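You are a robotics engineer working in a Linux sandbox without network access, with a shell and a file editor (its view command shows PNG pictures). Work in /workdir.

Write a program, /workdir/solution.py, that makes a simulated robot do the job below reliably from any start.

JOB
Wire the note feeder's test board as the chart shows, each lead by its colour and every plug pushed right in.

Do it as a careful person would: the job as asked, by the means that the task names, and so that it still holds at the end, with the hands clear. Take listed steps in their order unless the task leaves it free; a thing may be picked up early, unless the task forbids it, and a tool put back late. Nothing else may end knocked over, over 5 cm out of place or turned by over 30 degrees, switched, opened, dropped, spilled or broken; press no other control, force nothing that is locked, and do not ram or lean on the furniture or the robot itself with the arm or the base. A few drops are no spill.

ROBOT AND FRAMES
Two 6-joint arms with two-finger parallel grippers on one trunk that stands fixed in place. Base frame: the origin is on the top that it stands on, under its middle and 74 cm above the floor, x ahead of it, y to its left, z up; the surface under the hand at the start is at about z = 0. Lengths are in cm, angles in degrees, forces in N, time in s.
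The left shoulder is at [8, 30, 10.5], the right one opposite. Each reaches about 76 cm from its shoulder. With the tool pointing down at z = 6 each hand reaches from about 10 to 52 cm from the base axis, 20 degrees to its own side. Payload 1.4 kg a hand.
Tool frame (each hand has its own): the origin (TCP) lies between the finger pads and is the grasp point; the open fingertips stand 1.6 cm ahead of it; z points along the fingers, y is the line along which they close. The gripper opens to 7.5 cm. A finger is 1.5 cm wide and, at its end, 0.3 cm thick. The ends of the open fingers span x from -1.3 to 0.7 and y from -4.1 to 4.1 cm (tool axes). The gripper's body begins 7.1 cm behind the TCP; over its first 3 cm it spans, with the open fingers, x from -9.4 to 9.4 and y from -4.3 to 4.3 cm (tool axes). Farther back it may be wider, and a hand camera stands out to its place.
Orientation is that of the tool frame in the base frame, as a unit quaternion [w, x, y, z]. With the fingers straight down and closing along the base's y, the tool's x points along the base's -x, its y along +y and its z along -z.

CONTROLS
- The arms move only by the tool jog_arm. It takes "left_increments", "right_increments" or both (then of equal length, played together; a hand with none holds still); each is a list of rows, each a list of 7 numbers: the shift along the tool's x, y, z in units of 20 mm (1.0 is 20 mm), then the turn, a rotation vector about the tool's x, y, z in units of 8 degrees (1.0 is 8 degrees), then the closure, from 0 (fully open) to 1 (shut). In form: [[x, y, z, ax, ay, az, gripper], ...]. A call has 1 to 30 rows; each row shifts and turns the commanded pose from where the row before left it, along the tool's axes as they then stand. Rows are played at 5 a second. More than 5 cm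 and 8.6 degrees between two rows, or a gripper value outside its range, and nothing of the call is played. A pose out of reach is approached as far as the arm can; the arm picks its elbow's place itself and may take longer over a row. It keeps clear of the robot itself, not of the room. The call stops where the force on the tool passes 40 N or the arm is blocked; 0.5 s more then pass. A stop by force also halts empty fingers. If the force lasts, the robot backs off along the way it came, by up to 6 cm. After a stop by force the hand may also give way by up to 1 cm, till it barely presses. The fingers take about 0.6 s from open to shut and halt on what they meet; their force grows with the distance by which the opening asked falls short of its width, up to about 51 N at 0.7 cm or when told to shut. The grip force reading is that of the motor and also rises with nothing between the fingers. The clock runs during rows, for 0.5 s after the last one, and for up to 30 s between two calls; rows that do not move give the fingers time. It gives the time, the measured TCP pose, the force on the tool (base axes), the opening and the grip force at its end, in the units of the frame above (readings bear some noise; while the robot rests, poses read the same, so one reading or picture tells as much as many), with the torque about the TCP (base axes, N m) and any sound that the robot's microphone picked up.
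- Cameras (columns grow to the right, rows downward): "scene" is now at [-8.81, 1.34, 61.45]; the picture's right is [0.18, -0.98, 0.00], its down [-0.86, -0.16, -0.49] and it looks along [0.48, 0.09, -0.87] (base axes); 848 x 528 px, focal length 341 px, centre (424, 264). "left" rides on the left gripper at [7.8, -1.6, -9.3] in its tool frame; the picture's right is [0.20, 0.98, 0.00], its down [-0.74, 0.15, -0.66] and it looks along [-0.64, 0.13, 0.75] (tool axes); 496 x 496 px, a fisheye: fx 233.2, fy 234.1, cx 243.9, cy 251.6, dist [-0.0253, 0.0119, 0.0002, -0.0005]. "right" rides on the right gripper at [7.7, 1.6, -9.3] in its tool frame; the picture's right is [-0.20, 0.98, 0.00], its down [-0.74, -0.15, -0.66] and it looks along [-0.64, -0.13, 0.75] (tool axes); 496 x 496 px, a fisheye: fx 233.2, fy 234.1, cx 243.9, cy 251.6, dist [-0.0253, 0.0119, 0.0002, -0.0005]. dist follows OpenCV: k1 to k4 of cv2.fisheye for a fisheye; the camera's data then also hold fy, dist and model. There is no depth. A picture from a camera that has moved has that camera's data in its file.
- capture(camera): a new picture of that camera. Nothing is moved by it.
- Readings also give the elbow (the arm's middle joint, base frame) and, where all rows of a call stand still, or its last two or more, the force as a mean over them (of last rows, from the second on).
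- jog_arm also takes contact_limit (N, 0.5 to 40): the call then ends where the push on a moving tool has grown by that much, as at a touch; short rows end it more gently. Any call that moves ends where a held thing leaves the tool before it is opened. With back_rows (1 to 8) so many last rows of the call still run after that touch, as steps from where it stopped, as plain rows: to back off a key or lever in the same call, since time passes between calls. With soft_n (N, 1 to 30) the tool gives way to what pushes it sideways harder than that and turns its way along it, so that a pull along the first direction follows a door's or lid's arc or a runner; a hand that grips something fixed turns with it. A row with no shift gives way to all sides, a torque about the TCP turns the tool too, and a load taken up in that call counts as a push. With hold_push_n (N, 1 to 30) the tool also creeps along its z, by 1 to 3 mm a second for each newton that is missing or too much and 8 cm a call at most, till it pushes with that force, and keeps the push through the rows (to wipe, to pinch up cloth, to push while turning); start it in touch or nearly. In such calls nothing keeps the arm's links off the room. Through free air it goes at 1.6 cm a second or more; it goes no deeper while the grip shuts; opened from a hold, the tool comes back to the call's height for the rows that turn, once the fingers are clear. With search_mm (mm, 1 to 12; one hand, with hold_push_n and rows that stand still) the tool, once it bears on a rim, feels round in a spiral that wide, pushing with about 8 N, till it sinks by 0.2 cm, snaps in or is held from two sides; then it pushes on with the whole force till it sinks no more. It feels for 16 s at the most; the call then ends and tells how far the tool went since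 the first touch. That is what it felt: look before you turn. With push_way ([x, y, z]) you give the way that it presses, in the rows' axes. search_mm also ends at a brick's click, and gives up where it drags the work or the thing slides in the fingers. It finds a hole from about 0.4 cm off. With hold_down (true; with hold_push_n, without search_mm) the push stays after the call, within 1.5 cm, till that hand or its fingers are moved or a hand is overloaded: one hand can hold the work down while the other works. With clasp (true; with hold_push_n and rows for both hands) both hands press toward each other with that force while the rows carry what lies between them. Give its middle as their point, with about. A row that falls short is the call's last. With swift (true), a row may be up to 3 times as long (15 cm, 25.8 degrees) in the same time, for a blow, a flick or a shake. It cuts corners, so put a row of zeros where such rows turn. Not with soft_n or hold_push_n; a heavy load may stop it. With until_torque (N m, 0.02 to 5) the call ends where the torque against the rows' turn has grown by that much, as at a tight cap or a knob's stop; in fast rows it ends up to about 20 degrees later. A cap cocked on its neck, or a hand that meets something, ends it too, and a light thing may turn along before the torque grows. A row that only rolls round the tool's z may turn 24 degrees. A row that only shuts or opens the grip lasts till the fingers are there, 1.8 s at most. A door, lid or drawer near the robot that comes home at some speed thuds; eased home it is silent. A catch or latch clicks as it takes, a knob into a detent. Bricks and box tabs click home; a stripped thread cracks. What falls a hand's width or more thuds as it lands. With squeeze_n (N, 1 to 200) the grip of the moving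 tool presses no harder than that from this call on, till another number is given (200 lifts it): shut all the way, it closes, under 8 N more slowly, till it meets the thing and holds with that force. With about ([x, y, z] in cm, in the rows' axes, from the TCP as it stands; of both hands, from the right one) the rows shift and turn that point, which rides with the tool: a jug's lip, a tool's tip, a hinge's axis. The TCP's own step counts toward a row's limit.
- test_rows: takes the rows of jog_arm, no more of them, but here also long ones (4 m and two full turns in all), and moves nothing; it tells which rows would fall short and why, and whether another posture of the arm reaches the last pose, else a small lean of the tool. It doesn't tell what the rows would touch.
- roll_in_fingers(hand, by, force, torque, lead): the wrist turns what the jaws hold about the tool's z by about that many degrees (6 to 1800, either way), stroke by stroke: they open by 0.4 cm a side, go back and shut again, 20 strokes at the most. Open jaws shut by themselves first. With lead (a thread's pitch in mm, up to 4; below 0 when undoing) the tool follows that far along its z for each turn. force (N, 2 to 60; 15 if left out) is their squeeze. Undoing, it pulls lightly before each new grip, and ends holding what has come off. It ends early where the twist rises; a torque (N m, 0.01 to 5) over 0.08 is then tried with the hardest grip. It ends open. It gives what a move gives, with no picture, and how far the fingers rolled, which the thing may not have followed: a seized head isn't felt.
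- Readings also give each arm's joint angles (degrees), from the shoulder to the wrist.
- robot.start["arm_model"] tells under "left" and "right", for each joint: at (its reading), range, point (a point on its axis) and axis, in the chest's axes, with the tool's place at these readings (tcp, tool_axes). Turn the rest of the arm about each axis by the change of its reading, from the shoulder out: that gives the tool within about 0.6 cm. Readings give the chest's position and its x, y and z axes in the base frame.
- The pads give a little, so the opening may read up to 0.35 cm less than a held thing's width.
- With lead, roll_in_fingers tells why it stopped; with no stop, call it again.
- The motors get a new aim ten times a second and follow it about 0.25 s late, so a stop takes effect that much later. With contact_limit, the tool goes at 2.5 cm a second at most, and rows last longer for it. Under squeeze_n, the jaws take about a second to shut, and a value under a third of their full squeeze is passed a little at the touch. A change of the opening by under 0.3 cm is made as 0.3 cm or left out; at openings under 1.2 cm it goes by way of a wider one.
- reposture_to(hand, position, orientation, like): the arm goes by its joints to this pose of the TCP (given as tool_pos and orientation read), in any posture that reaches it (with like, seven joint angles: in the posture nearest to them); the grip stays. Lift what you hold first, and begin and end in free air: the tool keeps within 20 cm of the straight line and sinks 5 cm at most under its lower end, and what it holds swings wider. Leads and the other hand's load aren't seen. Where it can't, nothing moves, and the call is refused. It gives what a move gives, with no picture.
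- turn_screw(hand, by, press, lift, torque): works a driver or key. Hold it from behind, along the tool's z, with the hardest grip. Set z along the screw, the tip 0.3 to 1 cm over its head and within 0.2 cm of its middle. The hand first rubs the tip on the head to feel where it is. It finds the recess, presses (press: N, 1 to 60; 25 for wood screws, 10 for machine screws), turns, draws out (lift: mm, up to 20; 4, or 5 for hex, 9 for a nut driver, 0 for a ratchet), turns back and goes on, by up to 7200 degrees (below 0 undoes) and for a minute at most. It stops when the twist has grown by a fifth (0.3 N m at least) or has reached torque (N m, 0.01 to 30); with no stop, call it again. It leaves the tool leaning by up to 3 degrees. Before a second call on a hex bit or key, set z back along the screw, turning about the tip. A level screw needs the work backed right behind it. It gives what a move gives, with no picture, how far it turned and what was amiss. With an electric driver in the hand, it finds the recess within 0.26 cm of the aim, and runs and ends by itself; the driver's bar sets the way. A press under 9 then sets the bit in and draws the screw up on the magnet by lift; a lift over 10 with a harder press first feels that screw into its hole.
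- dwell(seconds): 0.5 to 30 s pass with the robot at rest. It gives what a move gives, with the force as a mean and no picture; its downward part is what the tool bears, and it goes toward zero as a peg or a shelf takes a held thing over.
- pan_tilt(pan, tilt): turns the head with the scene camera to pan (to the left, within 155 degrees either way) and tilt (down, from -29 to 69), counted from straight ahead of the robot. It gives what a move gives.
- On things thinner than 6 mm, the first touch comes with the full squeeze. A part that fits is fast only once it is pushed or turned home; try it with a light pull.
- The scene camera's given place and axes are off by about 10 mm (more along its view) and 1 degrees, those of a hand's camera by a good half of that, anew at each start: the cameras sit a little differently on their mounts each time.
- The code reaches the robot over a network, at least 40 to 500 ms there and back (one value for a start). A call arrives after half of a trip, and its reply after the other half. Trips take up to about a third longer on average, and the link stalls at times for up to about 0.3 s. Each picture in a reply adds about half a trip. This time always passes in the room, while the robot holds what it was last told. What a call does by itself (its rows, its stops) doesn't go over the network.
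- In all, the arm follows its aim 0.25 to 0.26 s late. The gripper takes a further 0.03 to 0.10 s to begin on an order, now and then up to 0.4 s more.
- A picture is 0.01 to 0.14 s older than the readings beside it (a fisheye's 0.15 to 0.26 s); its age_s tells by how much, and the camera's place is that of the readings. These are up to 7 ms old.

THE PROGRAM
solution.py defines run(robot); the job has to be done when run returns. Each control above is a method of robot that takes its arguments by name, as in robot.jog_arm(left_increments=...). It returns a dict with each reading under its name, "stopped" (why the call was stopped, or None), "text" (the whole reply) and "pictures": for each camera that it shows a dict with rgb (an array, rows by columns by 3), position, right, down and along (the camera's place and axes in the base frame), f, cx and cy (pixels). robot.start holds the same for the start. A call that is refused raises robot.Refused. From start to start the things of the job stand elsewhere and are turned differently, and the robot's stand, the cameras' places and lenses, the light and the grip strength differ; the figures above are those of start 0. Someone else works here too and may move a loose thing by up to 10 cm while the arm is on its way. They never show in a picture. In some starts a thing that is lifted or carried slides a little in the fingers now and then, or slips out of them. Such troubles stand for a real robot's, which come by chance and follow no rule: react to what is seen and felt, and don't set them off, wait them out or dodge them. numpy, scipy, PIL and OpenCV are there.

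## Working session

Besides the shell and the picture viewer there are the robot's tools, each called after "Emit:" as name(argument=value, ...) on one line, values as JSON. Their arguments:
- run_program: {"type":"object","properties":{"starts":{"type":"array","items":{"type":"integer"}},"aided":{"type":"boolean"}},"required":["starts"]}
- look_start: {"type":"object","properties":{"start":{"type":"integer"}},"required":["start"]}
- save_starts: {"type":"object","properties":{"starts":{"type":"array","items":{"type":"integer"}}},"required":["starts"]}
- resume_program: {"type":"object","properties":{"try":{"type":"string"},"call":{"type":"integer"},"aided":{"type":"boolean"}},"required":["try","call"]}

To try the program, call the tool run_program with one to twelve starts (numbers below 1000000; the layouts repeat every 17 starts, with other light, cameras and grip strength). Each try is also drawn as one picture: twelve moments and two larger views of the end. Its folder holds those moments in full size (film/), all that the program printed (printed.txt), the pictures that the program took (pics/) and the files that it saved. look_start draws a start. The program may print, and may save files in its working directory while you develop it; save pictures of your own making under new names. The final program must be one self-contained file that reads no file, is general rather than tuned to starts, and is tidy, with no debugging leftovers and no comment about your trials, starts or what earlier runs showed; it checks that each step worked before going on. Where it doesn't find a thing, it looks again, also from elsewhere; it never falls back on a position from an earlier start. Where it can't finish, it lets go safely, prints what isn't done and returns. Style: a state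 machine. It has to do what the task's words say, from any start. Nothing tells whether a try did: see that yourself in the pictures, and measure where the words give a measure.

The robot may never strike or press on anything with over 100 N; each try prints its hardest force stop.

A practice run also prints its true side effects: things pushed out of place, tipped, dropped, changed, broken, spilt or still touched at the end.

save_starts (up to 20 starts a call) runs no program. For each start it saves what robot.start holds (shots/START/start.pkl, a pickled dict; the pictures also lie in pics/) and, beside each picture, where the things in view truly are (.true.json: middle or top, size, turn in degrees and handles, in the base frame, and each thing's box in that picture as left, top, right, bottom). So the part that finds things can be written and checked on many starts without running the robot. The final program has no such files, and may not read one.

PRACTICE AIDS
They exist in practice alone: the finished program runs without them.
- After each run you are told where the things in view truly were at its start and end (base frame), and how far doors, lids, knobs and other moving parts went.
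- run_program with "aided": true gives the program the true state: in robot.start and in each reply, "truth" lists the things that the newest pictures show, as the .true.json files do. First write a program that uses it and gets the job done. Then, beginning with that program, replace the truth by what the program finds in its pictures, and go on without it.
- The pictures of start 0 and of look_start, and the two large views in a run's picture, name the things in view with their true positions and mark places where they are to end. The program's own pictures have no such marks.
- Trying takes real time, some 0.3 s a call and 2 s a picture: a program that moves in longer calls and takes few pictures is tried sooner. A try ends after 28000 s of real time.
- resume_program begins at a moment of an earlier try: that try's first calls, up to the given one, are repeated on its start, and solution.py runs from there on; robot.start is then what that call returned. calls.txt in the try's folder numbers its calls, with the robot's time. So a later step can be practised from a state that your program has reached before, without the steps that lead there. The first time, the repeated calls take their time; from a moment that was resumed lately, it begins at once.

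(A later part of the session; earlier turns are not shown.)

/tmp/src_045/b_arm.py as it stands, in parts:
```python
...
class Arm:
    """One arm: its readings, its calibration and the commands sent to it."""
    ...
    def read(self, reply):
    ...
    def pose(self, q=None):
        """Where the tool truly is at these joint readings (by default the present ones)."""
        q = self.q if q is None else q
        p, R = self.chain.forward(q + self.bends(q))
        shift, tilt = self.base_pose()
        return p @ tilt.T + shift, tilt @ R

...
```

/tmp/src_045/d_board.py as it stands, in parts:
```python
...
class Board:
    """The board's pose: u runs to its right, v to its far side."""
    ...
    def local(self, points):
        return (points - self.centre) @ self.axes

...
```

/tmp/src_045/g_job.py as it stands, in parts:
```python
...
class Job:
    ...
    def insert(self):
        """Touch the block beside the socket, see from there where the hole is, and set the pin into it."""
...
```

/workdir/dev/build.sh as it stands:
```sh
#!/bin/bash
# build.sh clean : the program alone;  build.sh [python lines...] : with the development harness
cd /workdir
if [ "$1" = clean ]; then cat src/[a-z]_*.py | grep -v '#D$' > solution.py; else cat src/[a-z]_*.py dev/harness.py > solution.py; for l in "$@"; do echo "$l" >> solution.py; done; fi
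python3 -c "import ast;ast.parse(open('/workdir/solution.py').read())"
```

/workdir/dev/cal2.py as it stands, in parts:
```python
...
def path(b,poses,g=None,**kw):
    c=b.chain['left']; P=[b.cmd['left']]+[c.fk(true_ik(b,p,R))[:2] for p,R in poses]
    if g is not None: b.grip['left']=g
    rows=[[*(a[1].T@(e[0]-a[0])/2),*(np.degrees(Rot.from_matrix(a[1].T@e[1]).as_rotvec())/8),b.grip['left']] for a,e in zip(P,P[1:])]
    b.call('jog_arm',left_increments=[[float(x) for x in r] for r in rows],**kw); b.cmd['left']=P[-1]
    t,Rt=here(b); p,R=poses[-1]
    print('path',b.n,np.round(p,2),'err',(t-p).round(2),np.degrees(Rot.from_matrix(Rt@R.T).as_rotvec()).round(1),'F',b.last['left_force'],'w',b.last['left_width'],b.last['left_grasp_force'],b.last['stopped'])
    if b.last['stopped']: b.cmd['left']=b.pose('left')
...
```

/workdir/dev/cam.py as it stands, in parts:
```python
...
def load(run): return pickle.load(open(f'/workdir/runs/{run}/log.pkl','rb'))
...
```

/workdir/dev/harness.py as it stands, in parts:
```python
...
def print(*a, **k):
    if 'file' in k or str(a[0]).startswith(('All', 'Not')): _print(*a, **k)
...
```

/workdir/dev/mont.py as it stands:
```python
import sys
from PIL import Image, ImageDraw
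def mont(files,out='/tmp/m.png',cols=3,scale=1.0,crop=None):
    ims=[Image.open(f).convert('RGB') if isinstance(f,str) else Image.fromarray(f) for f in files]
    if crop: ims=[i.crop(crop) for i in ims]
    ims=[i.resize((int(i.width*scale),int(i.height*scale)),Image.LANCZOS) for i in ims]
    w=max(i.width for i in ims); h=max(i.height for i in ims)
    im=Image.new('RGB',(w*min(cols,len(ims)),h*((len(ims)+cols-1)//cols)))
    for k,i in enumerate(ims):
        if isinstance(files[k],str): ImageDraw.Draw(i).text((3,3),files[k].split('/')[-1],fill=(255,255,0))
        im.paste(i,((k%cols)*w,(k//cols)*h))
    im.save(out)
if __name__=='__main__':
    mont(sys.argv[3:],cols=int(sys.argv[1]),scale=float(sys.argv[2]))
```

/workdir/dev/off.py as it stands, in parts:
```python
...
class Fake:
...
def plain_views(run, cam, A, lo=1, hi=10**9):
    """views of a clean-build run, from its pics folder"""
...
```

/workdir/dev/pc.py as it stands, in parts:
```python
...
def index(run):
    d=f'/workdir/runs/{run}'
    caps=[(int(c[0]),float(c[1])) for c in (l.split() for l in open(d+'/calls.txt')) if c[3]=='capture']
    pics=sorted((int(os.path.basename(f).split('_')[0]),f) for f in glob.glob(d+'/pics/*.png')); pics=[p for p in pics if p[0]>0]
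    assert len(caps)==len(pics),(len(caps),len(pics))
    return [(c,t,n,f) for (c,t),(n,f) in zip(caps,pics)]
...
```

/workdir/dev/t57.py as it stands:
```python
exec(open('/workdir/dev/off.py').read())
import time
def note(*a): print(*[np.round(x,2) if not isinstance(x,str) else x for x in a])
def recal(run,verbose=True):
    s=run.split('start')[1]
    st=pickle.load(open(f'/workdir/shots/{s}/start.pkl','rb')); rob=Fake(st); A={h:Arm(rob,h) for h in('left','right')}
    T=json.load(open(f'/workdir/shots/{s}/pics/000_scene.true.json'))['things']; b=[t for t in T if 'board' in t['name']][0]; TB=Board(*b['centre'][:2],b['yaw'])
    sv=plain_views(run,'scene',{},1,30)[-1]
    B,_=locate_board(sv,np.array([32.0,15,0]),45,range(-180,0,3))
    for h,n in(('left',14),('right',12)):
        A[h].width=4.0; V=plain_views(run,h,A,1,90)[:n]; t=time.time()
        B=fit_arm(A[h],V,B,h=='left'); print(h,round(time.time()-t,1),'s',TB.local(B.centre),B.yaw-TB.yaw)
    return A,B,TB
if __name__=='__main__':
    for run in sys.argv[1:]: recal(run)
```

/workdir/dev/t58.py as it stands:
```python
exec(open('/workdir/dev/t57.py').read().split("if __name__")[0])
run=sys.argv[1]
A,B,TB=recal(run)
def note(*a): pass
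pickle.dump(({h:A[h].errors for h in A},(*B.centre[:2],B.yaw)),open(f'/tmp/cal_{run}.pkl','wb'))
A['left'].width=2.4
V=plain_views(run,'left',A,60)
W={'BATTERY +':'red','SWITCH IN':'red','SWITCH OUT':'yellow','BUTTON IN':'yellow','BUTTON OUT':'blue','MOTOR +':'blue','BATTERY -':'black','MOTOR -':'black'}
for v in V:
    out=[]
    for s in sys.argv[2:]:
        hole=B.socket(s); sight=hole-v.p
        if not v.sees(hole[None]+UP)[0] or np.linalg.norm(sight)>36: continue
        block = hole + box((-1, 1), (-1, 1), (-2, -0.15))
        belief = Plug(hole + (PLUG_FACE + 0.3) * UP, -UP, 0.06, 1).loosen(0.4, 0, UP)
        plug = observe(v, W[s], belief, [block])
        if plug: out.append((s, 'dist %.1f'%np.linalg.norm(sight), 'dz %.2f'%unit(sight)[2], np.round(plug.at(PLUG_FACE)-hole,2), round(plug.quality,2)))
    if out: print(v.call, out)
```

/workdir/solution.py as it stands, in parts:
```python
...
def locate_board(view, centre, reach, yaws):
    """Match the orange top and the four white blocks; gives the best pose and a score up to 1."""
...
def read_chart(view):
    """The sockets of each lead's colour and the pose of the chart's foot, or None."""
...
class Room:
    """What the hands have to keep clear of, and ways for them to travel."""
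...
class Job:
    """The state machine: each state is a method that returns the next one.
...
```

View /tmp/m.png

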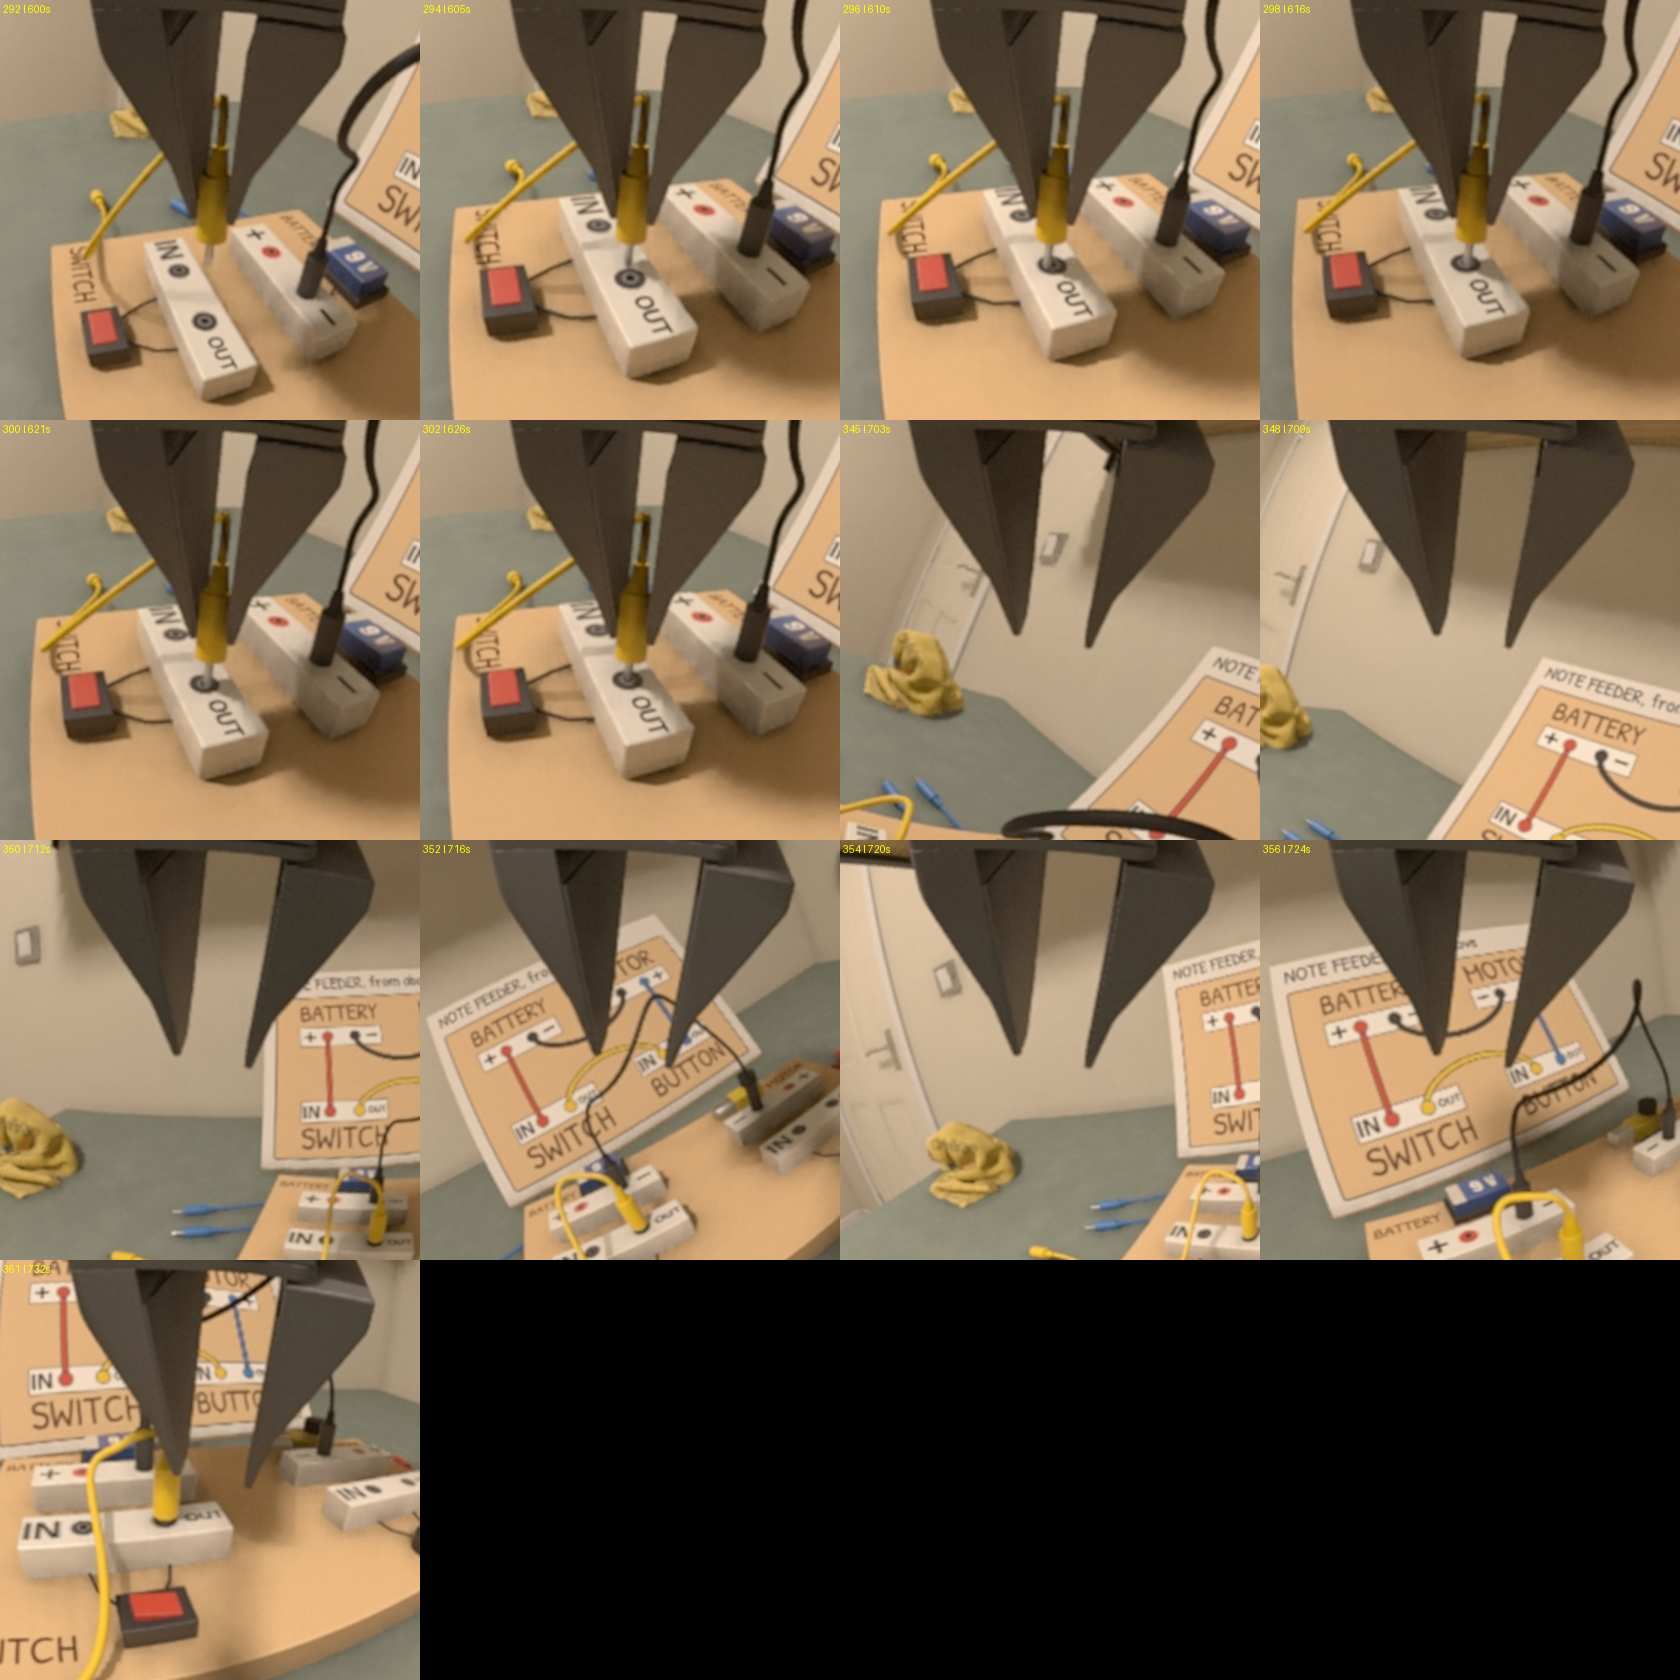

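```bash
cd /workdir; cat > dev/t62.py <<'E'
"""t62.py run lo hi: left hand pose at each picture of a clean run (by call)"""
exec(open('/workdir/dev/off.py').read())
from pc import index
run=sys.argv[1]; s=run.split('start')[1]
st=pickle.load(open(f'/workdir/shots/{s}/start.pkl','rb')); rob=Fake(st); A={h:Arm(rob,h) for h in('left','right')}
E,b=pickle.load(open(f'/tmp/cal_{run}.pkl','rb')); B=Board(*b)
for h in A: A[h].errors=E[h]
for c,t,n,f in index(run):
    if int(sys.argv[2])<=c<=int(sys.argv[3]) and f.endswith('left.png'):
        v=plain_views(run,'left',A,n,n)[0]; p,R=A['left'].pose(v.q)
        print(c,n,B.local(p),'z',R[:,2]@B.axes,'x',R[:,0]@B.axes,'y',R[:,1]@B.axes,np.degrees(v.q).round())
E
python3 dev/t62.py 045_start517 283 380; python3 dev/pc.py 045_start517 302,345,348,361 -c 4 -s 0.9 -m left
```

```text
283 322 [24.27  1.5  20.15] z [ 0.9   0.32 -0.3 ] x [ 0.43 -0.72  0.54] y [-0.05 -0.62 -0.78] [ 10. -13. 137.   5.  27.  90.]
292 332 [-6.64 -3.23 12.33] z [-0.34  0.22 -0.92] x [ 0.76 -0.51 -0.4 ] y [-0.55 -0.83  0.01] [-18. -13. 117.  57. 101.  29.]
294 334 [-7.66 -2.88  8.47] z [-0.34  0.23 -0.91] x [ 0.76 -0.51 -0.41] y [-0.56 -0.83 -0.  ] [-21. -12. 125.  46. 100.  27.]
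296 336 [-6.98 -3.25  8.42] z [-0.33  0.23 -0.92] x [ 0.76 -0.51 -0.4 ] y [-0.56 -0.83 -0.01] [-20. -13. 126.  47. 100.  28.]
298 338 [-6.85 -3.04  8.39] z [-0.33  0.23 -0.92] x [ 0.76 -0.51 -0.4 ] y [-0.56 -0.83 -0.01] [-19. -12. 125.  47. 100.  29.]
300 341 [-6.85 -2.96  8.38] z [-0.33  0.23 -0.91] x [ 0.76 -0.5  -0.41] y [-0.56 -0.83 -0.01] [-19. -12. 125.  46. 100.  29.]
302 343 [-7.06 -2.89  8.01] z [-0.33  0.23 -0.92] x [ 0.76 -0.51 -0.4 ] y [-0.56 -0.83 -0.01] [-20. -12. 126.  46. 100.  28.]
345 388 [-7.6   0.44 21.63] z [-0.57  0.6  -0.56] x [ 0.57 -0.2  -0.8 ] y [-0.59 -0.77 -0.23] [-14. -32. 122.  36. 108.  30.]
348 391 [-5.87 -3.59 26.56] z [-0.41  0.73 -0.54] x [ 0.39 -0.4  -0.83] y [-0.83 -0.55 -0.12] [-21. -39. 114.  48.  90.   9.]
350 393 [-15.43 -12.88  23.38] z [-0.28  0.63 -0.73] x [ 0.   -0.76 -0.65] y [-0.96 -0.19  0.21] [-63. -26. 106.  67.  60. -54.]
352 395 [-3.91 -9.75 19.47] z [-0.1   0.66 -0.74] x [-0.65 -0.61 -0.45] y [-0.75  0.44  0.49] [-25. -48. 125.  64.  74. -65.]
354 397 [-10.85 -13.55  25.38] z [-0.59  0.42 -0.69] x [ 0.12 -0.8  -0.59] y [-0.8  -0.43  0.42] [-31. -39. 110.  64. 101. -24.]
356 399 [-10.2   -1.46  18.78] z [ 0.12  0.64 -0.76] x [-0.58 -0.57 -0.58] y [-0.8   0.51  0.3 ] [-36. -17. 110.  60.  57. -73.]
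361 405 [-6.72 -5.59 10.17] z [ 0.24  0.4  -0.88] x [-0.49 -0.74 -0.47] y [-0.84  0.54  0.01] [-33. -13. 122.  63.  63. -70.]
374 418 [-36.44  -8.59  20.1 ] z [-0.33  0.71 -0.62] x [0.87 0.48 0.08] y [ 0.36 -0.52 -0.78] [-78.  21.  80.  47.  46.  49.]
376 420 [-37.69  -7.34  24.02] z [-0.46  0.59 -0.66] x [0.51 0.79 0.35] y [ 0.72 -0.17 -0.67] [-75.  14.  83.  44.  57.  86.]
380 425 [-26.77  -4.4    6.4 ] z [-0.15  0.03 -0.99] x [ 0.98 -0.16 -0.15] y [-0.17 -0.99 -0.  ] [-51.  28.  82.  63.  92.  23.]
302@626l 345@703l 348@709l 361@732l
```

View /tmp/m.png

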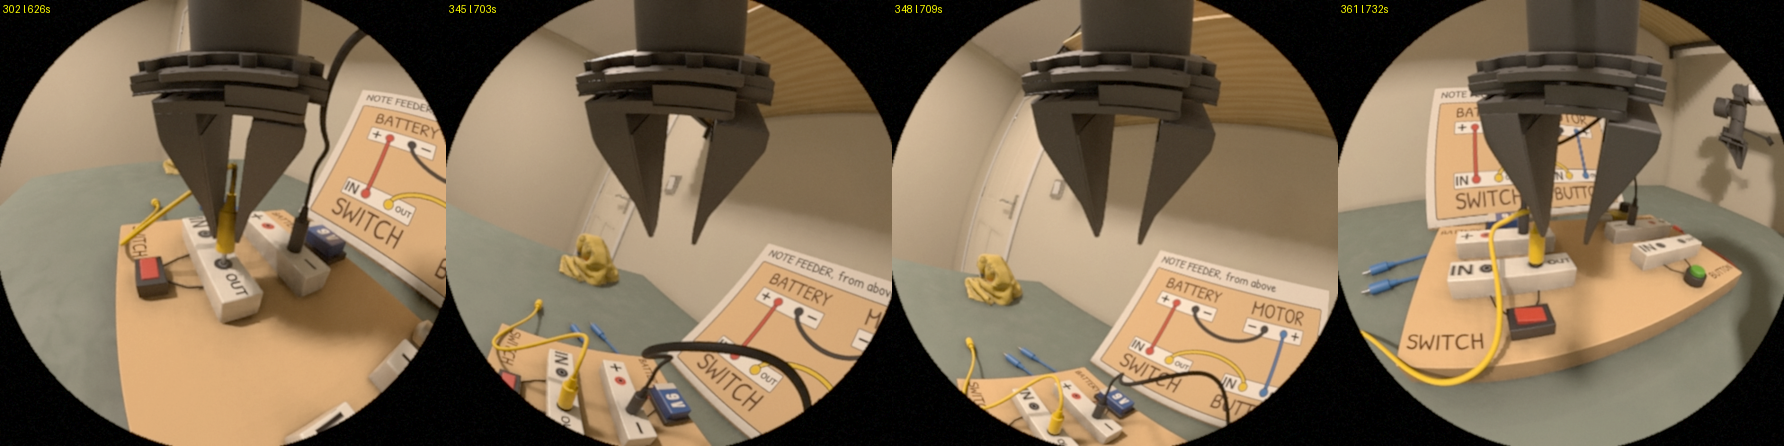

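```bash
cd /workdir; cat runs/045_start521/printed.txt; wc -l runs/045_start521/calls.txt; time python3 dev/t58.py 045_start521 'MOTOR +' 'BATTERY -' 2>&1 | grep -v pass | awk '{print substr($0,1,170)}' | grep -E "dist 1[0-4]|calib|left|right" | head -120
```

```text
insert: a cord lies under the plug at socket BATTERY -
insert: the pin does not enter socket BATTERY -
pick: the left hand shut to 0.0 cm, not on a plug's body
insert: a cord lies under the plug at socket MOTOR +
insert: a cord lies under the plug at socket MOTOR +
insert: a cord lies under the plug at socket MOTOR +
insert: a cord lies under the plug at socket MOTOR +
insert: a cord lies under the plug at socket MOTOR +
insert: a cord lies under the plug at socket MOTOR +
insert: socket MOTOR + is not seen where it was
insert: a cord lies under the plug at socket MOTOR +
insert: a cord lies under the plug at socket MOTOR +
insert: a cord lies under the plug at socket MOTOR +
insert: a cord lies under the plug at socket MOTOR +
insert: a cord lies under the plug at socket MOTOR +
clamp: the right arm cannot reach [33.7 -4.1 18.4]
clamp: the right hand does not get hold of the pin
insert: a cord lies under the plug at socket MOTOR +
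insert: a cord lies under the plug at socket MOTOR +
insert: socket MOTOR + is not seen where it was
insert: socket MOTOR + is not seen where it was
insert: a cord lies under the plug at socket MOTOR +
insert: a cord lies under the plug at socket MOTOR +
insert: socket MOTOR + is not seen where it was
insert: a cord lies under the plug at socket MOTOR +
insert: a cord lies under the plug at socket MOTOR +
insert: a cord lies under the plug at socket MOTOR +
rake: the blue plug cannot be swept clear of the board
rake: the blue plug cannot be swept clear of the board
rake: the blue plug cannot be swept clear of the board
rake: the blue plug cannot be swept clear of the board
Not done: no plug was seen right in at BUTTON OUT.
1983 runs/045_start521/calls.txt
  calibrated left 14 83 0.91 [-0.54  0.29  0.32 -0.69 -0.56 -0.33 -0.    0.   -0.33 -2.22 -1.12  1.26 -0.   -0.    0.11  0.13 -0.41  0.    0.23  0.12  0.23  0.8   0.13]
left 10.7 s [0.5  0.73 0.  ] -0.9741601543280041
  calibrated right 12 91 0.77 [-0.91 -0.98  0.34 -0.08  0.08  0.15 -0.26 -0.38 -0.14 -2.11  0.36  0.08 -0.31 -0.21  0.29 -0.37 -0.67 -0.01  0.3  -0.14  0.05  0.   -0.18]
right 7.7 s [0.5  0.73 0.  ] -0.9741601543280041
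155 [('BATTERY -', 'dist 13.1', 'dz -0.65', array([ 0.07, -0.02, -0.02]), np.float64(0.17))]
157 [('BATTERY -', 'dist 13.7', 'dz -0.60', array([ 0.07, -0.01,  0.96]), np.float64(0.19))]
172 [('BATTERY -', 'dist 13.4', 'dz -0.63', array([-0.01,  0.  , -0.04]), np.float64(0.17))]
174 [('BATTERY -', 'dist 12.9', 'dz -0.62', array([-0.01, -0.  , -0.05]), np.float64(0.13))]
177 [('BATTERY -', 'dist 13.4', 'dz -0.60', array([-0.01,  0.  , -0.07]), np.float64(0.18))]
179 [('BATTERY -', 'dist 13.3', 'dz -0.60', array([ 0.  , -0.01, -0.05]), np.float64(0.17))]
181 [('BATTERY -', 'dist 13.0', 'dz -0.61', array([-0.01, -0.  , -0.1 ]), np.float64(0.17))]
183 [('BATTERY -', 'dist 13.5', 'dz -0.59', array([-0.  , -0.  , -0.08]), np.float64(0.18))]
186 [('BATTERY -', 'dist 13.4', 'dz -0.60', array([-0.01,  0.01, -0.08]), np.float64(0.17))]
188 [('BATTERY -', 'dist 13.3', 'dz -0.61', array([ 0.  , -0.01, -0.05]), np.float64(0.18))]
190 [('BATTERY -', 'dist 13.3', 'dz -0.60', array([-0.01,  0.  , -0.06]), np.float64(0.16))]
271 [('BATTERY -', 'dist 13.3', 'dz -0.66', array([-0.  ,  0.01, -0.03]), np.float64(0.13))]
273 [('BATTERY -', 'dist 13.7', 'dz -0.61', array([-0.01,  0.  , -0.02]), np.float64(0.2))]
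599 [('BATTERY -', 'dist 14.2', 'dz -0.57', array([ 0.  ,  0.02, -0.06]), np.float64(0.39))]
601 [('BATTERY -', 'dist 14.9', 'dz -0.54', array([-0.  ,  0.  , -0.03]), np.float64(0.37))]
775 [('MOTOR +', 'dist 13.1', 'dz -0.66', array([ 0.04, -0.02,  1.03]), np.float64(0.1))]
777 [('MOTOR +', 'dist 13.7', 'dz -0.61', array([ 0.09, -0.03,  0.99]), np.float64(0.32))]
793 [('MOTOR +', 'dist 13.6', 'dz -0.63', array([0.  , 0.03, 1.06]), np.float64(0.28)), ('BATTERY -', 'dist 23.3', 'dz -0.37', array([ 0.07, -0.03,  0.02]), np.float64(0.
862 [('MOTOR +', 'dist 13.7', 'dz -0.58', array([ 0.09, -0.05,  0.83]), np.float64(0.34)), ('BATTERY -', 'dist 28.4', 'dz -0.28', array([ 0.11, -0.01, -0.05]), np.float64
876 [('MOTOR +', 'dist 13.1', 'dz -0.66', array([ 0.09, -0.03,  1.07]), np.float64(0.09))]
878 [('MOTOR +', 'dist 13.6', 'dz -0.60', array([ 0.11, -0.03,  0.86]), np.float64(0.33))]
947 [('MOTOR +', 'dist 13.5', 'dz -0.66', array([-0.01,  0.01, -0.05]), np.float64(0.01)), ('BATTERY -', 'dist 22.8', 'dz -0.39', array([ 0.07, -0.03, -0.03]), np.float64
949 [('MOTOR +', 'dist 13.6', 'dz -0.64', array([0.01, 0.02, 1.11]), np.float64(0.26)), ('BATTERY -', 'dist 23.5', 'dz -0.37', array([ 0.07, -0.02,  0.  ]), np.float64(0.
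965 [('MOTOR +', 'dist 13.7', 'dz -0.63', array([ 0.08, -0.03,  1.03]), np.float64(0.32))]
1094 [('MOTOR +', 'dist 13.6', 'dz -0.60', array([ 0.02, -0.03,  0.9 ]), np.float64(0.26)), ('BATTERY -', 'dist 23.5', 'dz -0.35', array([ 0.06, -0.02, -0.03]), np.float6
1160 [('MOTOR +', 'dist 13.0', 'dz -0.66', array([ 0.04, -0.04,  2.05]), np.float64(0.25))]
1162 [('MOTOR +', 'dist 13.5', 'dz -0.60', array([ 0.09, -0.03,  0.78]), np.float64(0.36))]
1175 [('MOTOR +', 'dist 13.3', 'dz -0.68', array([-0.  ,  0.01,  0.87]), np.float64(0.07)), ('BATTERY -', 'dist 28.1', 'dz -0.32', array([ 0.11, -0.01, -0.06]), np.float6
1177 [('MOTOR +', 'dist 13.7', 'dz -0.65', array([-0.07,  0.05,  1.5 ]), np.float64(0.3)), ('BATTERY -', 'dist 28.7', 'dz -0.31', array([ 0.12, -0.01, -0.03]), np.float64
1179 [('MOTOR +', 'dist 13.6', 'dz -0.63', array([ 0.08, -0.02,  0.97]), np.float64(0.31)), ('BATTERY -', 'dist 28.8', 'dz -0.30', array([ 0.12, -0.  , -0.01]), np.float6
1246 [('MOTOR +', 'dist 12.9', 'dz -0.57', array([-0.01,  0.03, -0.08]), np.float64(-0.0)), ('BATTERY -', 'dist 22.4', 'dz -0.33', array([ 0.06, -0.02, -0.02]), np.float6
1248 [('MOTOR +', 'dist 13.9', 'dz -0.63', array([0.01, 0.  , 1.08]), np.float64(0.39)), ('BATTERY -', 'dist 23.7', 'dz -0.37', array([ 0.08, -0.03, -0.06]), np.float64(0
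1250 [('MOTOR +', 'dist 13.4', 'dz -0.63', array([ 0.02, -0.03,  1.01]), np.float64(0.33)), ('BATTERY -', 'dist 23.4', 'dz -0.36', array([ 0.08, -0.03, -0.04]), np.float6
1263 [('MOTOR +', 'dist 12.9', 'dz -0.67', array([-0.02,  0.01,  0.15]), np.float64(0.06))]
1265 [('MOTOR +', 'dist 13.3', 'dz -0.63', array([ 0.08, -0.03,  0.95]), np.float64(0.29))]
1457 [('MOTOR +', 'dist 13.0', 'dz -0.59', array([-0.03,  0.02,  0.92]), np.float64(0.09)), ('BATTERY -', 'dist 28.4', 'dz -0.27', array([ 0.1 , -0.01, -0.03]), np.float6
1459 [('MOTOR +', 'dist 13.7', 'dz -0.55', array([ 0.07, -0.02,  0.84]), np.float64(0.32)), ('BATTERY -', 'dist 29.3', 'dz -0.26', array([ 0.09, -0.  , -0.03]), np.float6
1474 [('MOTOR +', 'dist 13.6', 'dz -0.59', array([ 0.04, -0.08,  0.95]), np.float64(0.3)), ('BATTERY -', 'dist 23.7', 'dz -0.34', array([ 0.1 , -0.04, -0.04]), np.float64
1659 [('MOTOR +', 'dist 13.0', 'dz -0.66', array([ 0.09, -0.01, -0.12]), np.float64(0.07))]
1661 [('MOTOR +', 'dist 13.5', 'dz -0.61', array([ 0.13, -0.04,  0.83]), np.float64(0.34))]
1676 [('MOTOR +', 'dist 13.5', 'dz -0.62', array([ 0.01, -0.  ,  0.9 ]), np.float64(0.33)), ('BATTERY -', 'dist 23.2', 'dz -0.36', array([ 0.08, -0.03, -0.05]), np.float6
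1763 [('MOTOR +', 'dist 12.6', 'dz -0.69', array([ 0.11, -0.02, -0.12]), np.float64(0.04))]
1765 [('MOTOR +', 'dist 13.5', 'dz -0.64', array([-0.06,  0.01,  0.45]), np.float64(0.11))]
1767 [('MOTOR +', 'dist 13.4', 'dz -0.64', array([-0.06,  0.  ,  0.91]), np.float64(0.18))]
1830 [('MOTOR +', 'dist 13.3', 'dz -0.67', array([-0.01,  0.02,  1.09]), np.float64(0.15)), ('BATTERY -', 'dist 28.1', 'dz -0.32', array([ 0.11, -0.01, -0.04]), np.float6
1832 [('MOTOR +', 'dist 13.8', 'dz -0.66', array([ 0.17, -0.05,  1.32]), np.float64(0.25)), ('BATTERY -', 'dist 28.7', 'dz -0.32', array([ 0.11, -0.01, -0.05]), np.float6
1834 [('MOTOR +', 'dist 13.5', 'dz -0.65', array([ 0.04, -0.01,  1.01]), np.float64(0.27))]
1847 [('MOTOR +', 'dist 13.3', 'dz -0.65', array([-0.  , -0.02, -0.07]), np.float64(0.02)), ('BATTERY -', 'dist 22.8', 'dz -0.38', array([ 0.08, -0.03, -0.03]), np.float6
1849 [('MOTOR +', 'dist 13.4', 'dz -0.63', array([ 0.03, -0.05,  0.98]), np.float64(0.31)), ('BATTERY -', 'dist 23.5', 'dz -0.36', array([ 0.09, -0.03, -0.02]), np.float6
2003 [('MOTOR +', 'dist 13.3', 'dz -0.59', array([-0.01,  0.02, -0.12]), np.float64(0.04)), ('BATTERY -', 'dist 22.6', 'dz -0.34', array([ 0.05, -0.02, -0.02]), np.float6
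2005 [('MOTOR +', 'dist 13.6', 'dz -0.58', array([ 0.01, -0.01,  0.94]), np.float64(0.2)), ('BATTERY -', 'dist 23.4', 'dz -0.34', array([ 0.05, -0.02,  0.  ]), np.float64
real	0m59.848s
user	0m56.189s
sys	0m3.503s
```

```bash
cd /workdir; python3 - <<'E'
import sys; sys.path.insert(0,'dev')
from pc import index
I={n:c for c,t,n,f in index('045_start521')}
print(','.join(str(I[n]) for n in (157,273,777,793,862,878,949,965,1094,1162,1179,1250,1265,1459,1474,1661,1676,1767,1834,1849,2005)))
E
python3 dev/pc.py 045_start521 $(python3 - <<'E'
import sys; sys.path.insert(0,'dev')
from pc import index
I={n:c for c,t,n,f in index('045_start521')}
print(','.join(str(I[n]) for n in (157,273,777,793,862,878,949,965,1094,1162,1179,1250,1265,1459,1474,1661,1676,1767,1834,2005)))
E
) -c 5 -s 2.0 -k "(165,190,335,360)" -m left
```

```text
128,233,718,733,801,816,886,901,1028,1095,1111,1181,1196,1387,1402,1586,1601,1691,1757,1772,1927
128@291l 233@532l 718@1502l 733@1540l 801@1670l 816@1710l 886@1846l 901@1885l 1028@2173l 1095@2303l 1111@2346l 1181@2483l 1196@2523l 1387@2918l 1402@2956l 1586@3356l 1601@3396l 1691@3581l 1757@3714l 1927@4054l
```

View /tmp/m.png

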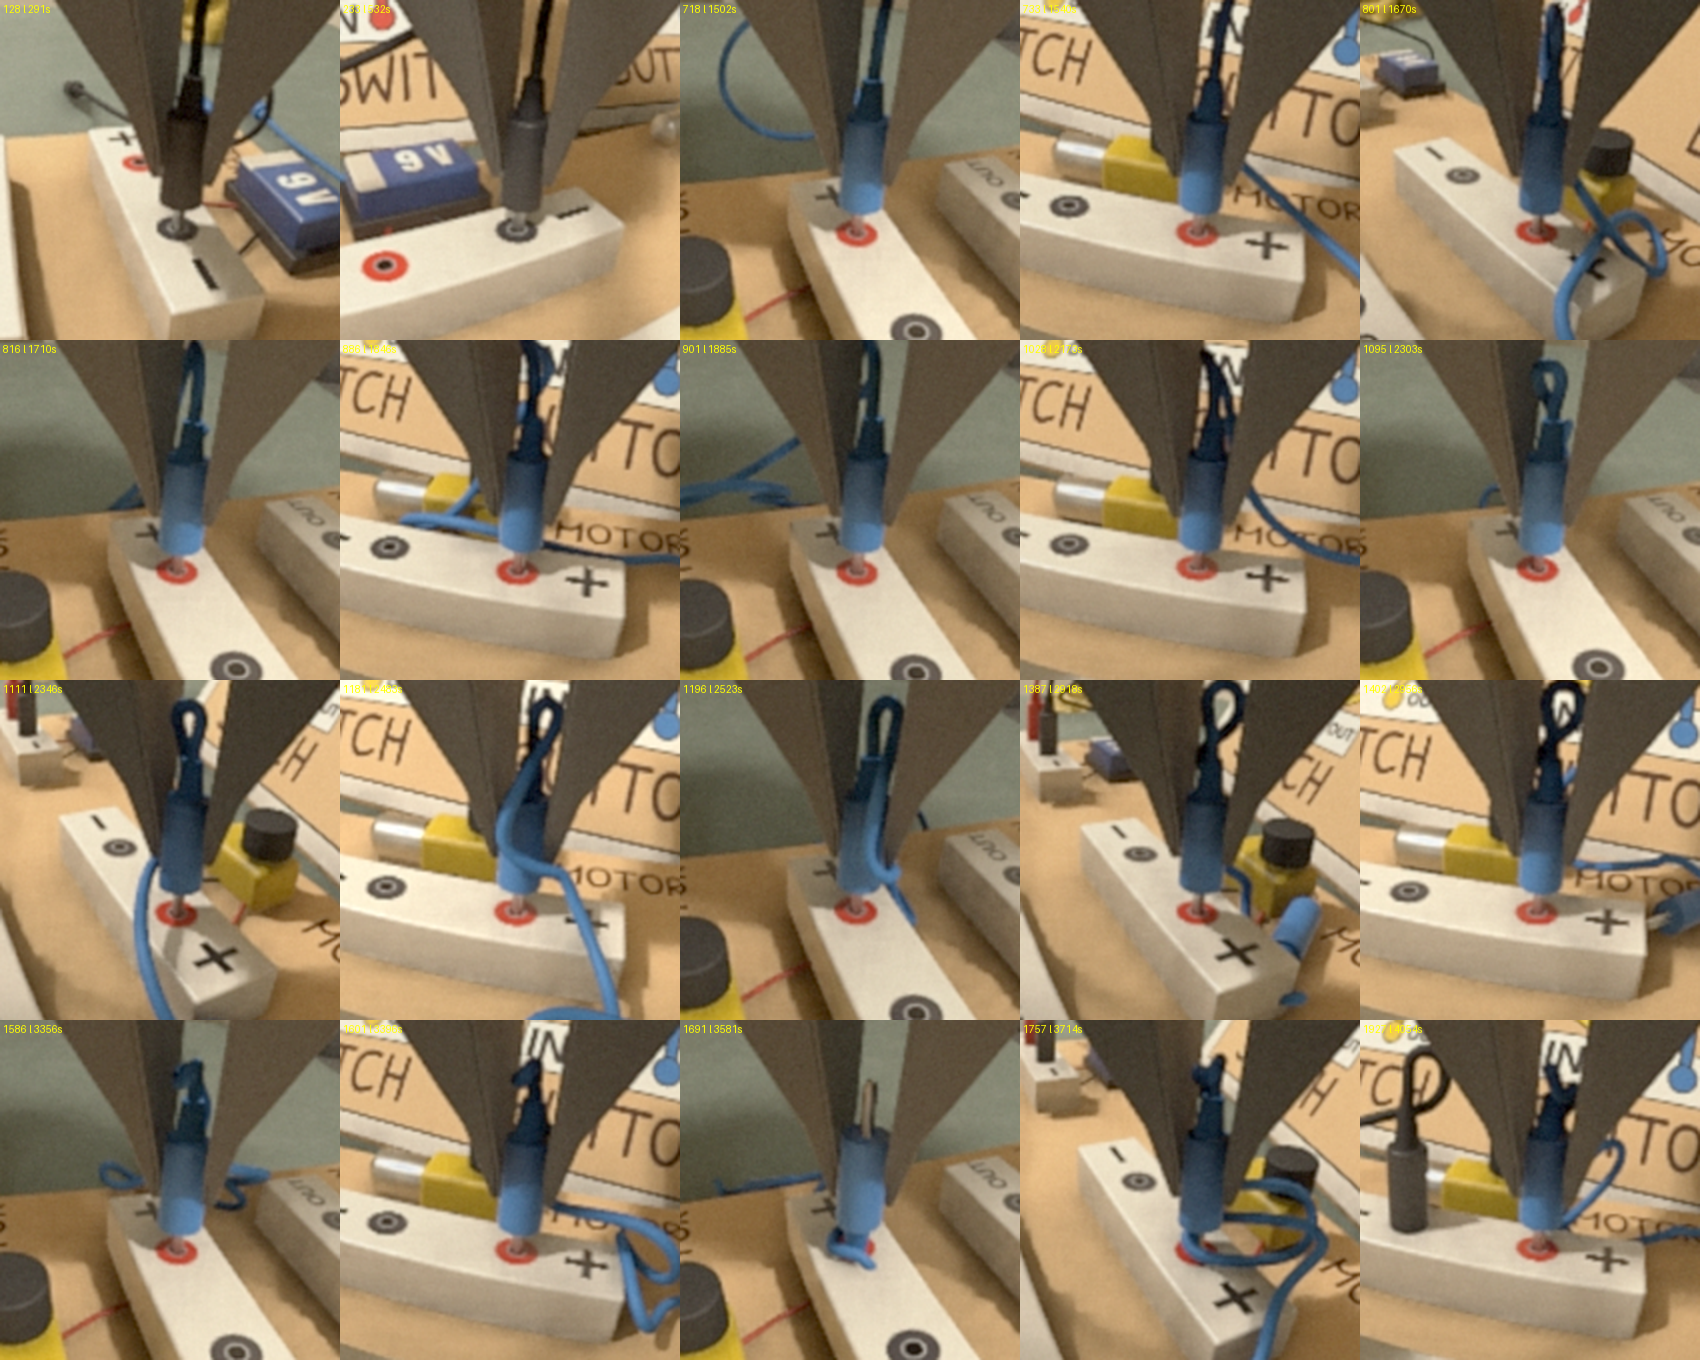

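```bash
cd /workdir; cat > dev/mkjob.py <<'E'
"""mkjob.py run 'setup code' 'dev_start body': RESUME line for a clean run (needs /tmp/cal_<run>.pkl from t58.py)"""
exec(open('/workdir/dev/off.py').read())
import base64, textwrap
run=sys.argv[1]; s=run.split('start')[1]
st=pickle.load(open(f'/workdir/shots/{s}/start.pkl','rb')); rob=Fake(st)
job=Job(rob); E,b=pickle.load(open(f'/tmp/cal_{run}.pkl','rb'))
job.left.errors,job.right.errors=E['left'],E['right']
sv=plain_views(run,'scene',{},1,30)[-1]
job.wiring,foot=read_chart(sv)
B0,_=locate_board(sv,np.array([32.0,15,0]),45,range(-180,0,3)); B=Board(*b); foot.centre+=B.centre-B0.centre
job.room=Room(B,foot,(job.left,job.right))
def done(*colours):
    for c in colours:
        for n in job.wiring[c]: job.room.seated[n]=c; job.home.add(n)
job.right.opening=2.4
exec(sys.argv[2])
def _plain(x):
    if isinstance(x, Fake): return ('$robot',)
    if isinstance(x, (Arm, Chain, Board, Room, Plug, Job)): return ('$' + type(x).__name__, {k: _plain(v) for k, v in vars(x).items() if k != 'survey'})
    if isinstance(x, dict): return {k: _plain(v) for k, v in x.items()}
    if isinstance(x, (list, tuple)): return type(x)(_plain(v) for v in x)
    return x
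print('RESUME =',{0:base64.b64encode(zlib.compress(pickle.dumps(('dev_start',_plain(job))))).decode()})
print('def dev_start(self):\n    left, right, room = self.left, self.right, self.room\n    for a in (left, right):\n        a.read(self.robot.start); a.q = a.aim = a.reading\n'+textwrap.indent(sys.argv[3],'    ')+'\nJob.dev_start = dev_start')
E
python3 dev/mkjob.py 045_start517 "done('black'); job.todo=['yellow','yellow','red','red','blue','blue']; job.colour='yellow'; job.socket='SWITCH OUT'; job.hole=B.socket(job.socket); job.left.load=REAR_GRASP.copy().loosen(0.2,5); job.left.opening=0.0; job.trailing=job.free_spot(job.hole)" "
left.reset_aim()
self.closing = unit(left.pose()[1][:, 1] * (1, 1, 0)); self.sides_tried = [self.closing]
self.check_load(left)
self.again = self.approach
return self.seat" > /tmp/res.txt; bash dev/build.sh MORE=1 "$(cat /tmp/res.txt)"; sed -i 's/        r = dict(r); r.pop(.text., None)/        r = dict(r)/' solution.py dev/harness.py; grep -n "r = dict(r)" solution.py
```

```text
1928:        r = dict(r)
```

Emit:
resume_program(try="045_start517", call=302, aided=true)

```text
start 517: the program ran to its end; ended at 697 s after 42 calls; force stops 2, the hardest at 48 N; side effects: none; picture: runs/047_start517/film.png
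truly, at the start (base frame, cm): red lead middle [26.0, 5.7, 0.4]; red plug middle [34.8, 10.0, 0.6], turned 92.0 degrees; red plug middle [35.7, 6.1, 0.6], turned -73.0 degrees; yellow lead middle [26.2, 0.6, 0.3]; yellow plug middle [36.0, 1.0, 0.6], turned 76.0 degrees; yellow plug middle [35.3, -2.9, 0.6], turned -89.0 degrees; blue lead middle [41.8, 48.2, 0.3]; blue plug middle [37.0, 56.7, 0.6], turned 2.0 degrees; blue plug middle [40.8, 58.0, 0.6], turned 156.0 degrees; black lead middle [37.3, -11.8, 0.3]; black plug middle [46.6, -8.9, 0.6], turned 84.0 degrees; black plug middle [47.0, -12.9, 0.6], turned -73.0 degrees; test board middle [32.3, 32.4, 3.1], turned -97.0 degrees; wiring chart middle [61.0, 30.3, 13.3], turned -91.0 degrees
truly, at the end (base frame, cm): red lead middle [26.4, 11.6, 0.5]; red plug middle [34.7, 11.6, 0.7], turned -96.0 degrees; red plug middle [36.0, 8.6, 0.7], turned -103.0 degrees; yellow lead middle [27.3, 47.4, 5.1]; yellow plug middle [30.1, 60.8, 0.9], turned -51.0 degrees; yellow plug middle [30.2, 39.8, 5.9], turned 45.0 degrees; blue lead middle [41.9, 48.2, 0.3]; blue plug middle [37.0, 56.7, 0.6], turned 156.0 degrees; blue plug middle [40.8, 57.9, 0.6], turned 133.0 degrees; black lead middle [33.8, 32.5, 14.1]; black plug middle [34.4, 25.1, 5.9], turned 87.0 degrees; black plug middle [36.1, 39.0, 6.0], turned 59.0 degrees; test board middle [32.3, 32.4, 3.1], turned -97.0 degrees; wiring chart middle [61.0, 30.3, 13.3], turned -91.0 degrees
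```

```bash
cd /workdir; cat runs/047_start517/notes.txt | grep -v observe | cut -c1-200
```

```text
STATE dev_start yellow SWITCH OUT call 0 t 625.9
    load [0.23 0.02 1.09] 62.99 0.01 width 1.09 quality 0.4 0.38
STATE seat yellow SWITCH OUT call 3 t 628.2
    push 6 True [-0.08  0.01 -0.58] [ 0.2  1.  10.6]
    push 10 True [-0.13 -0.03 -0.88] [-2.1 -0.1 14.5]
    push 14 True [-0.24 -0.04 -1.16] [-2.4 -0.4 18. ]
    push 18 True [-0.45 -0.15 -1.43] [-1.7 -0.8 22.7]
    push 22 True [-0.52 -0.15 -1.5 ] [-1.9 -1.9 25.7]
    push 26 True [-0.63 -0.19 -1.64] [-2.8 -1.4 29.7]
    push 30 True [-0.71 -0.24 -1.73] [-2.6 -1.6 32.6]
    eased [-0.16  0.02 -1.07] [-2.2 -1.3  2.7] advance 0.67
    truth (array([-0.09,  0.01, -0.8 ]), 2)
    push 6 True [ 0.03 -0.03 -1.18] [-2.4 -0.4 11.2]
    push 10 True [-0.02 -0.06 -1.29] [-1.1 -1.  14.6]
    push 14 True [-0.1  -0.12 -1.55] [-1.1 -0.8 16.6]
    push 18 True [-0.21 -0.17 -1.86] [ 0.7 -2.2 18.5]
    push 22 True [-0.39 -0.24 -2.14] [-0.2  0.2 20.1]
    push 26 True [-0.53 -0.3  -2.31] [ 0.   0.3 23.1]
    push 30 True [-0.54 -0.3  -2.35] [ 0.5 -1.2 25.7]
    push 34 True [-0.59 -0.32 -2.4 ] [ 1.1 -1.  29. ]
    push 38 True [-0.66 -0.35 -2.48] [ 1.7  1.  33.4]
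    eased [-0.02  0.01 -1.82] [-1.4 -1.5  6.9] advance 0.75
    truth (array([-0.09,  0.01, -1.3 ]), 1)
    push 6 True [-0.01 -0.01 -1.87] [-1.5 -2.5  6.4]
    push 10 True [-0.06 -0.05 -1.89] [-1.9  1.8  8.9]
    push 14 True [-0.12 -0.15 -1.95] [ 0.3 -0.7 13. ]
    push 18 True [-0.23 -0.2  -2.14] [ 0.4 -0.7 17.3]
    push 22 True [-0.35 -0.24 -2.29] [ 0.8  0.4 18.9]
    push 26 True [-0.55 -0.3  -2.44] [ 0.4  0.5 22.2]
    push 30 True [-0.57 -0.32 -2.48] [-1.  -0.8 26.1]
    push 34 True [-0.62 -0.34 -2.51] [ 1.5  0.2 29.9]
    push 38 True [-0.64 -0.35 -2.54] [ 0.4  1.4 33.8]
!! stopped stopped in row 3 (left hand): the force on the tool passed its limit at 48 N (the readings are from after the stop); the commanded pose is now the measured one
    eased [ 0.   -0.05 -1.88] [-3.5  0.1  4.3] advance 0.06
STATE check yellow SWITCH OUT call 39 t 692.5
    check 41 SWITCH OUT (array([ 0.02, -0.01,  0.17]), np.float64(0.4578951549734951)) truth (array([-0.09,  0.01, -1.3 ]), 1)
STATE find yellow SWITCH OUT call 42 t 696.6
```

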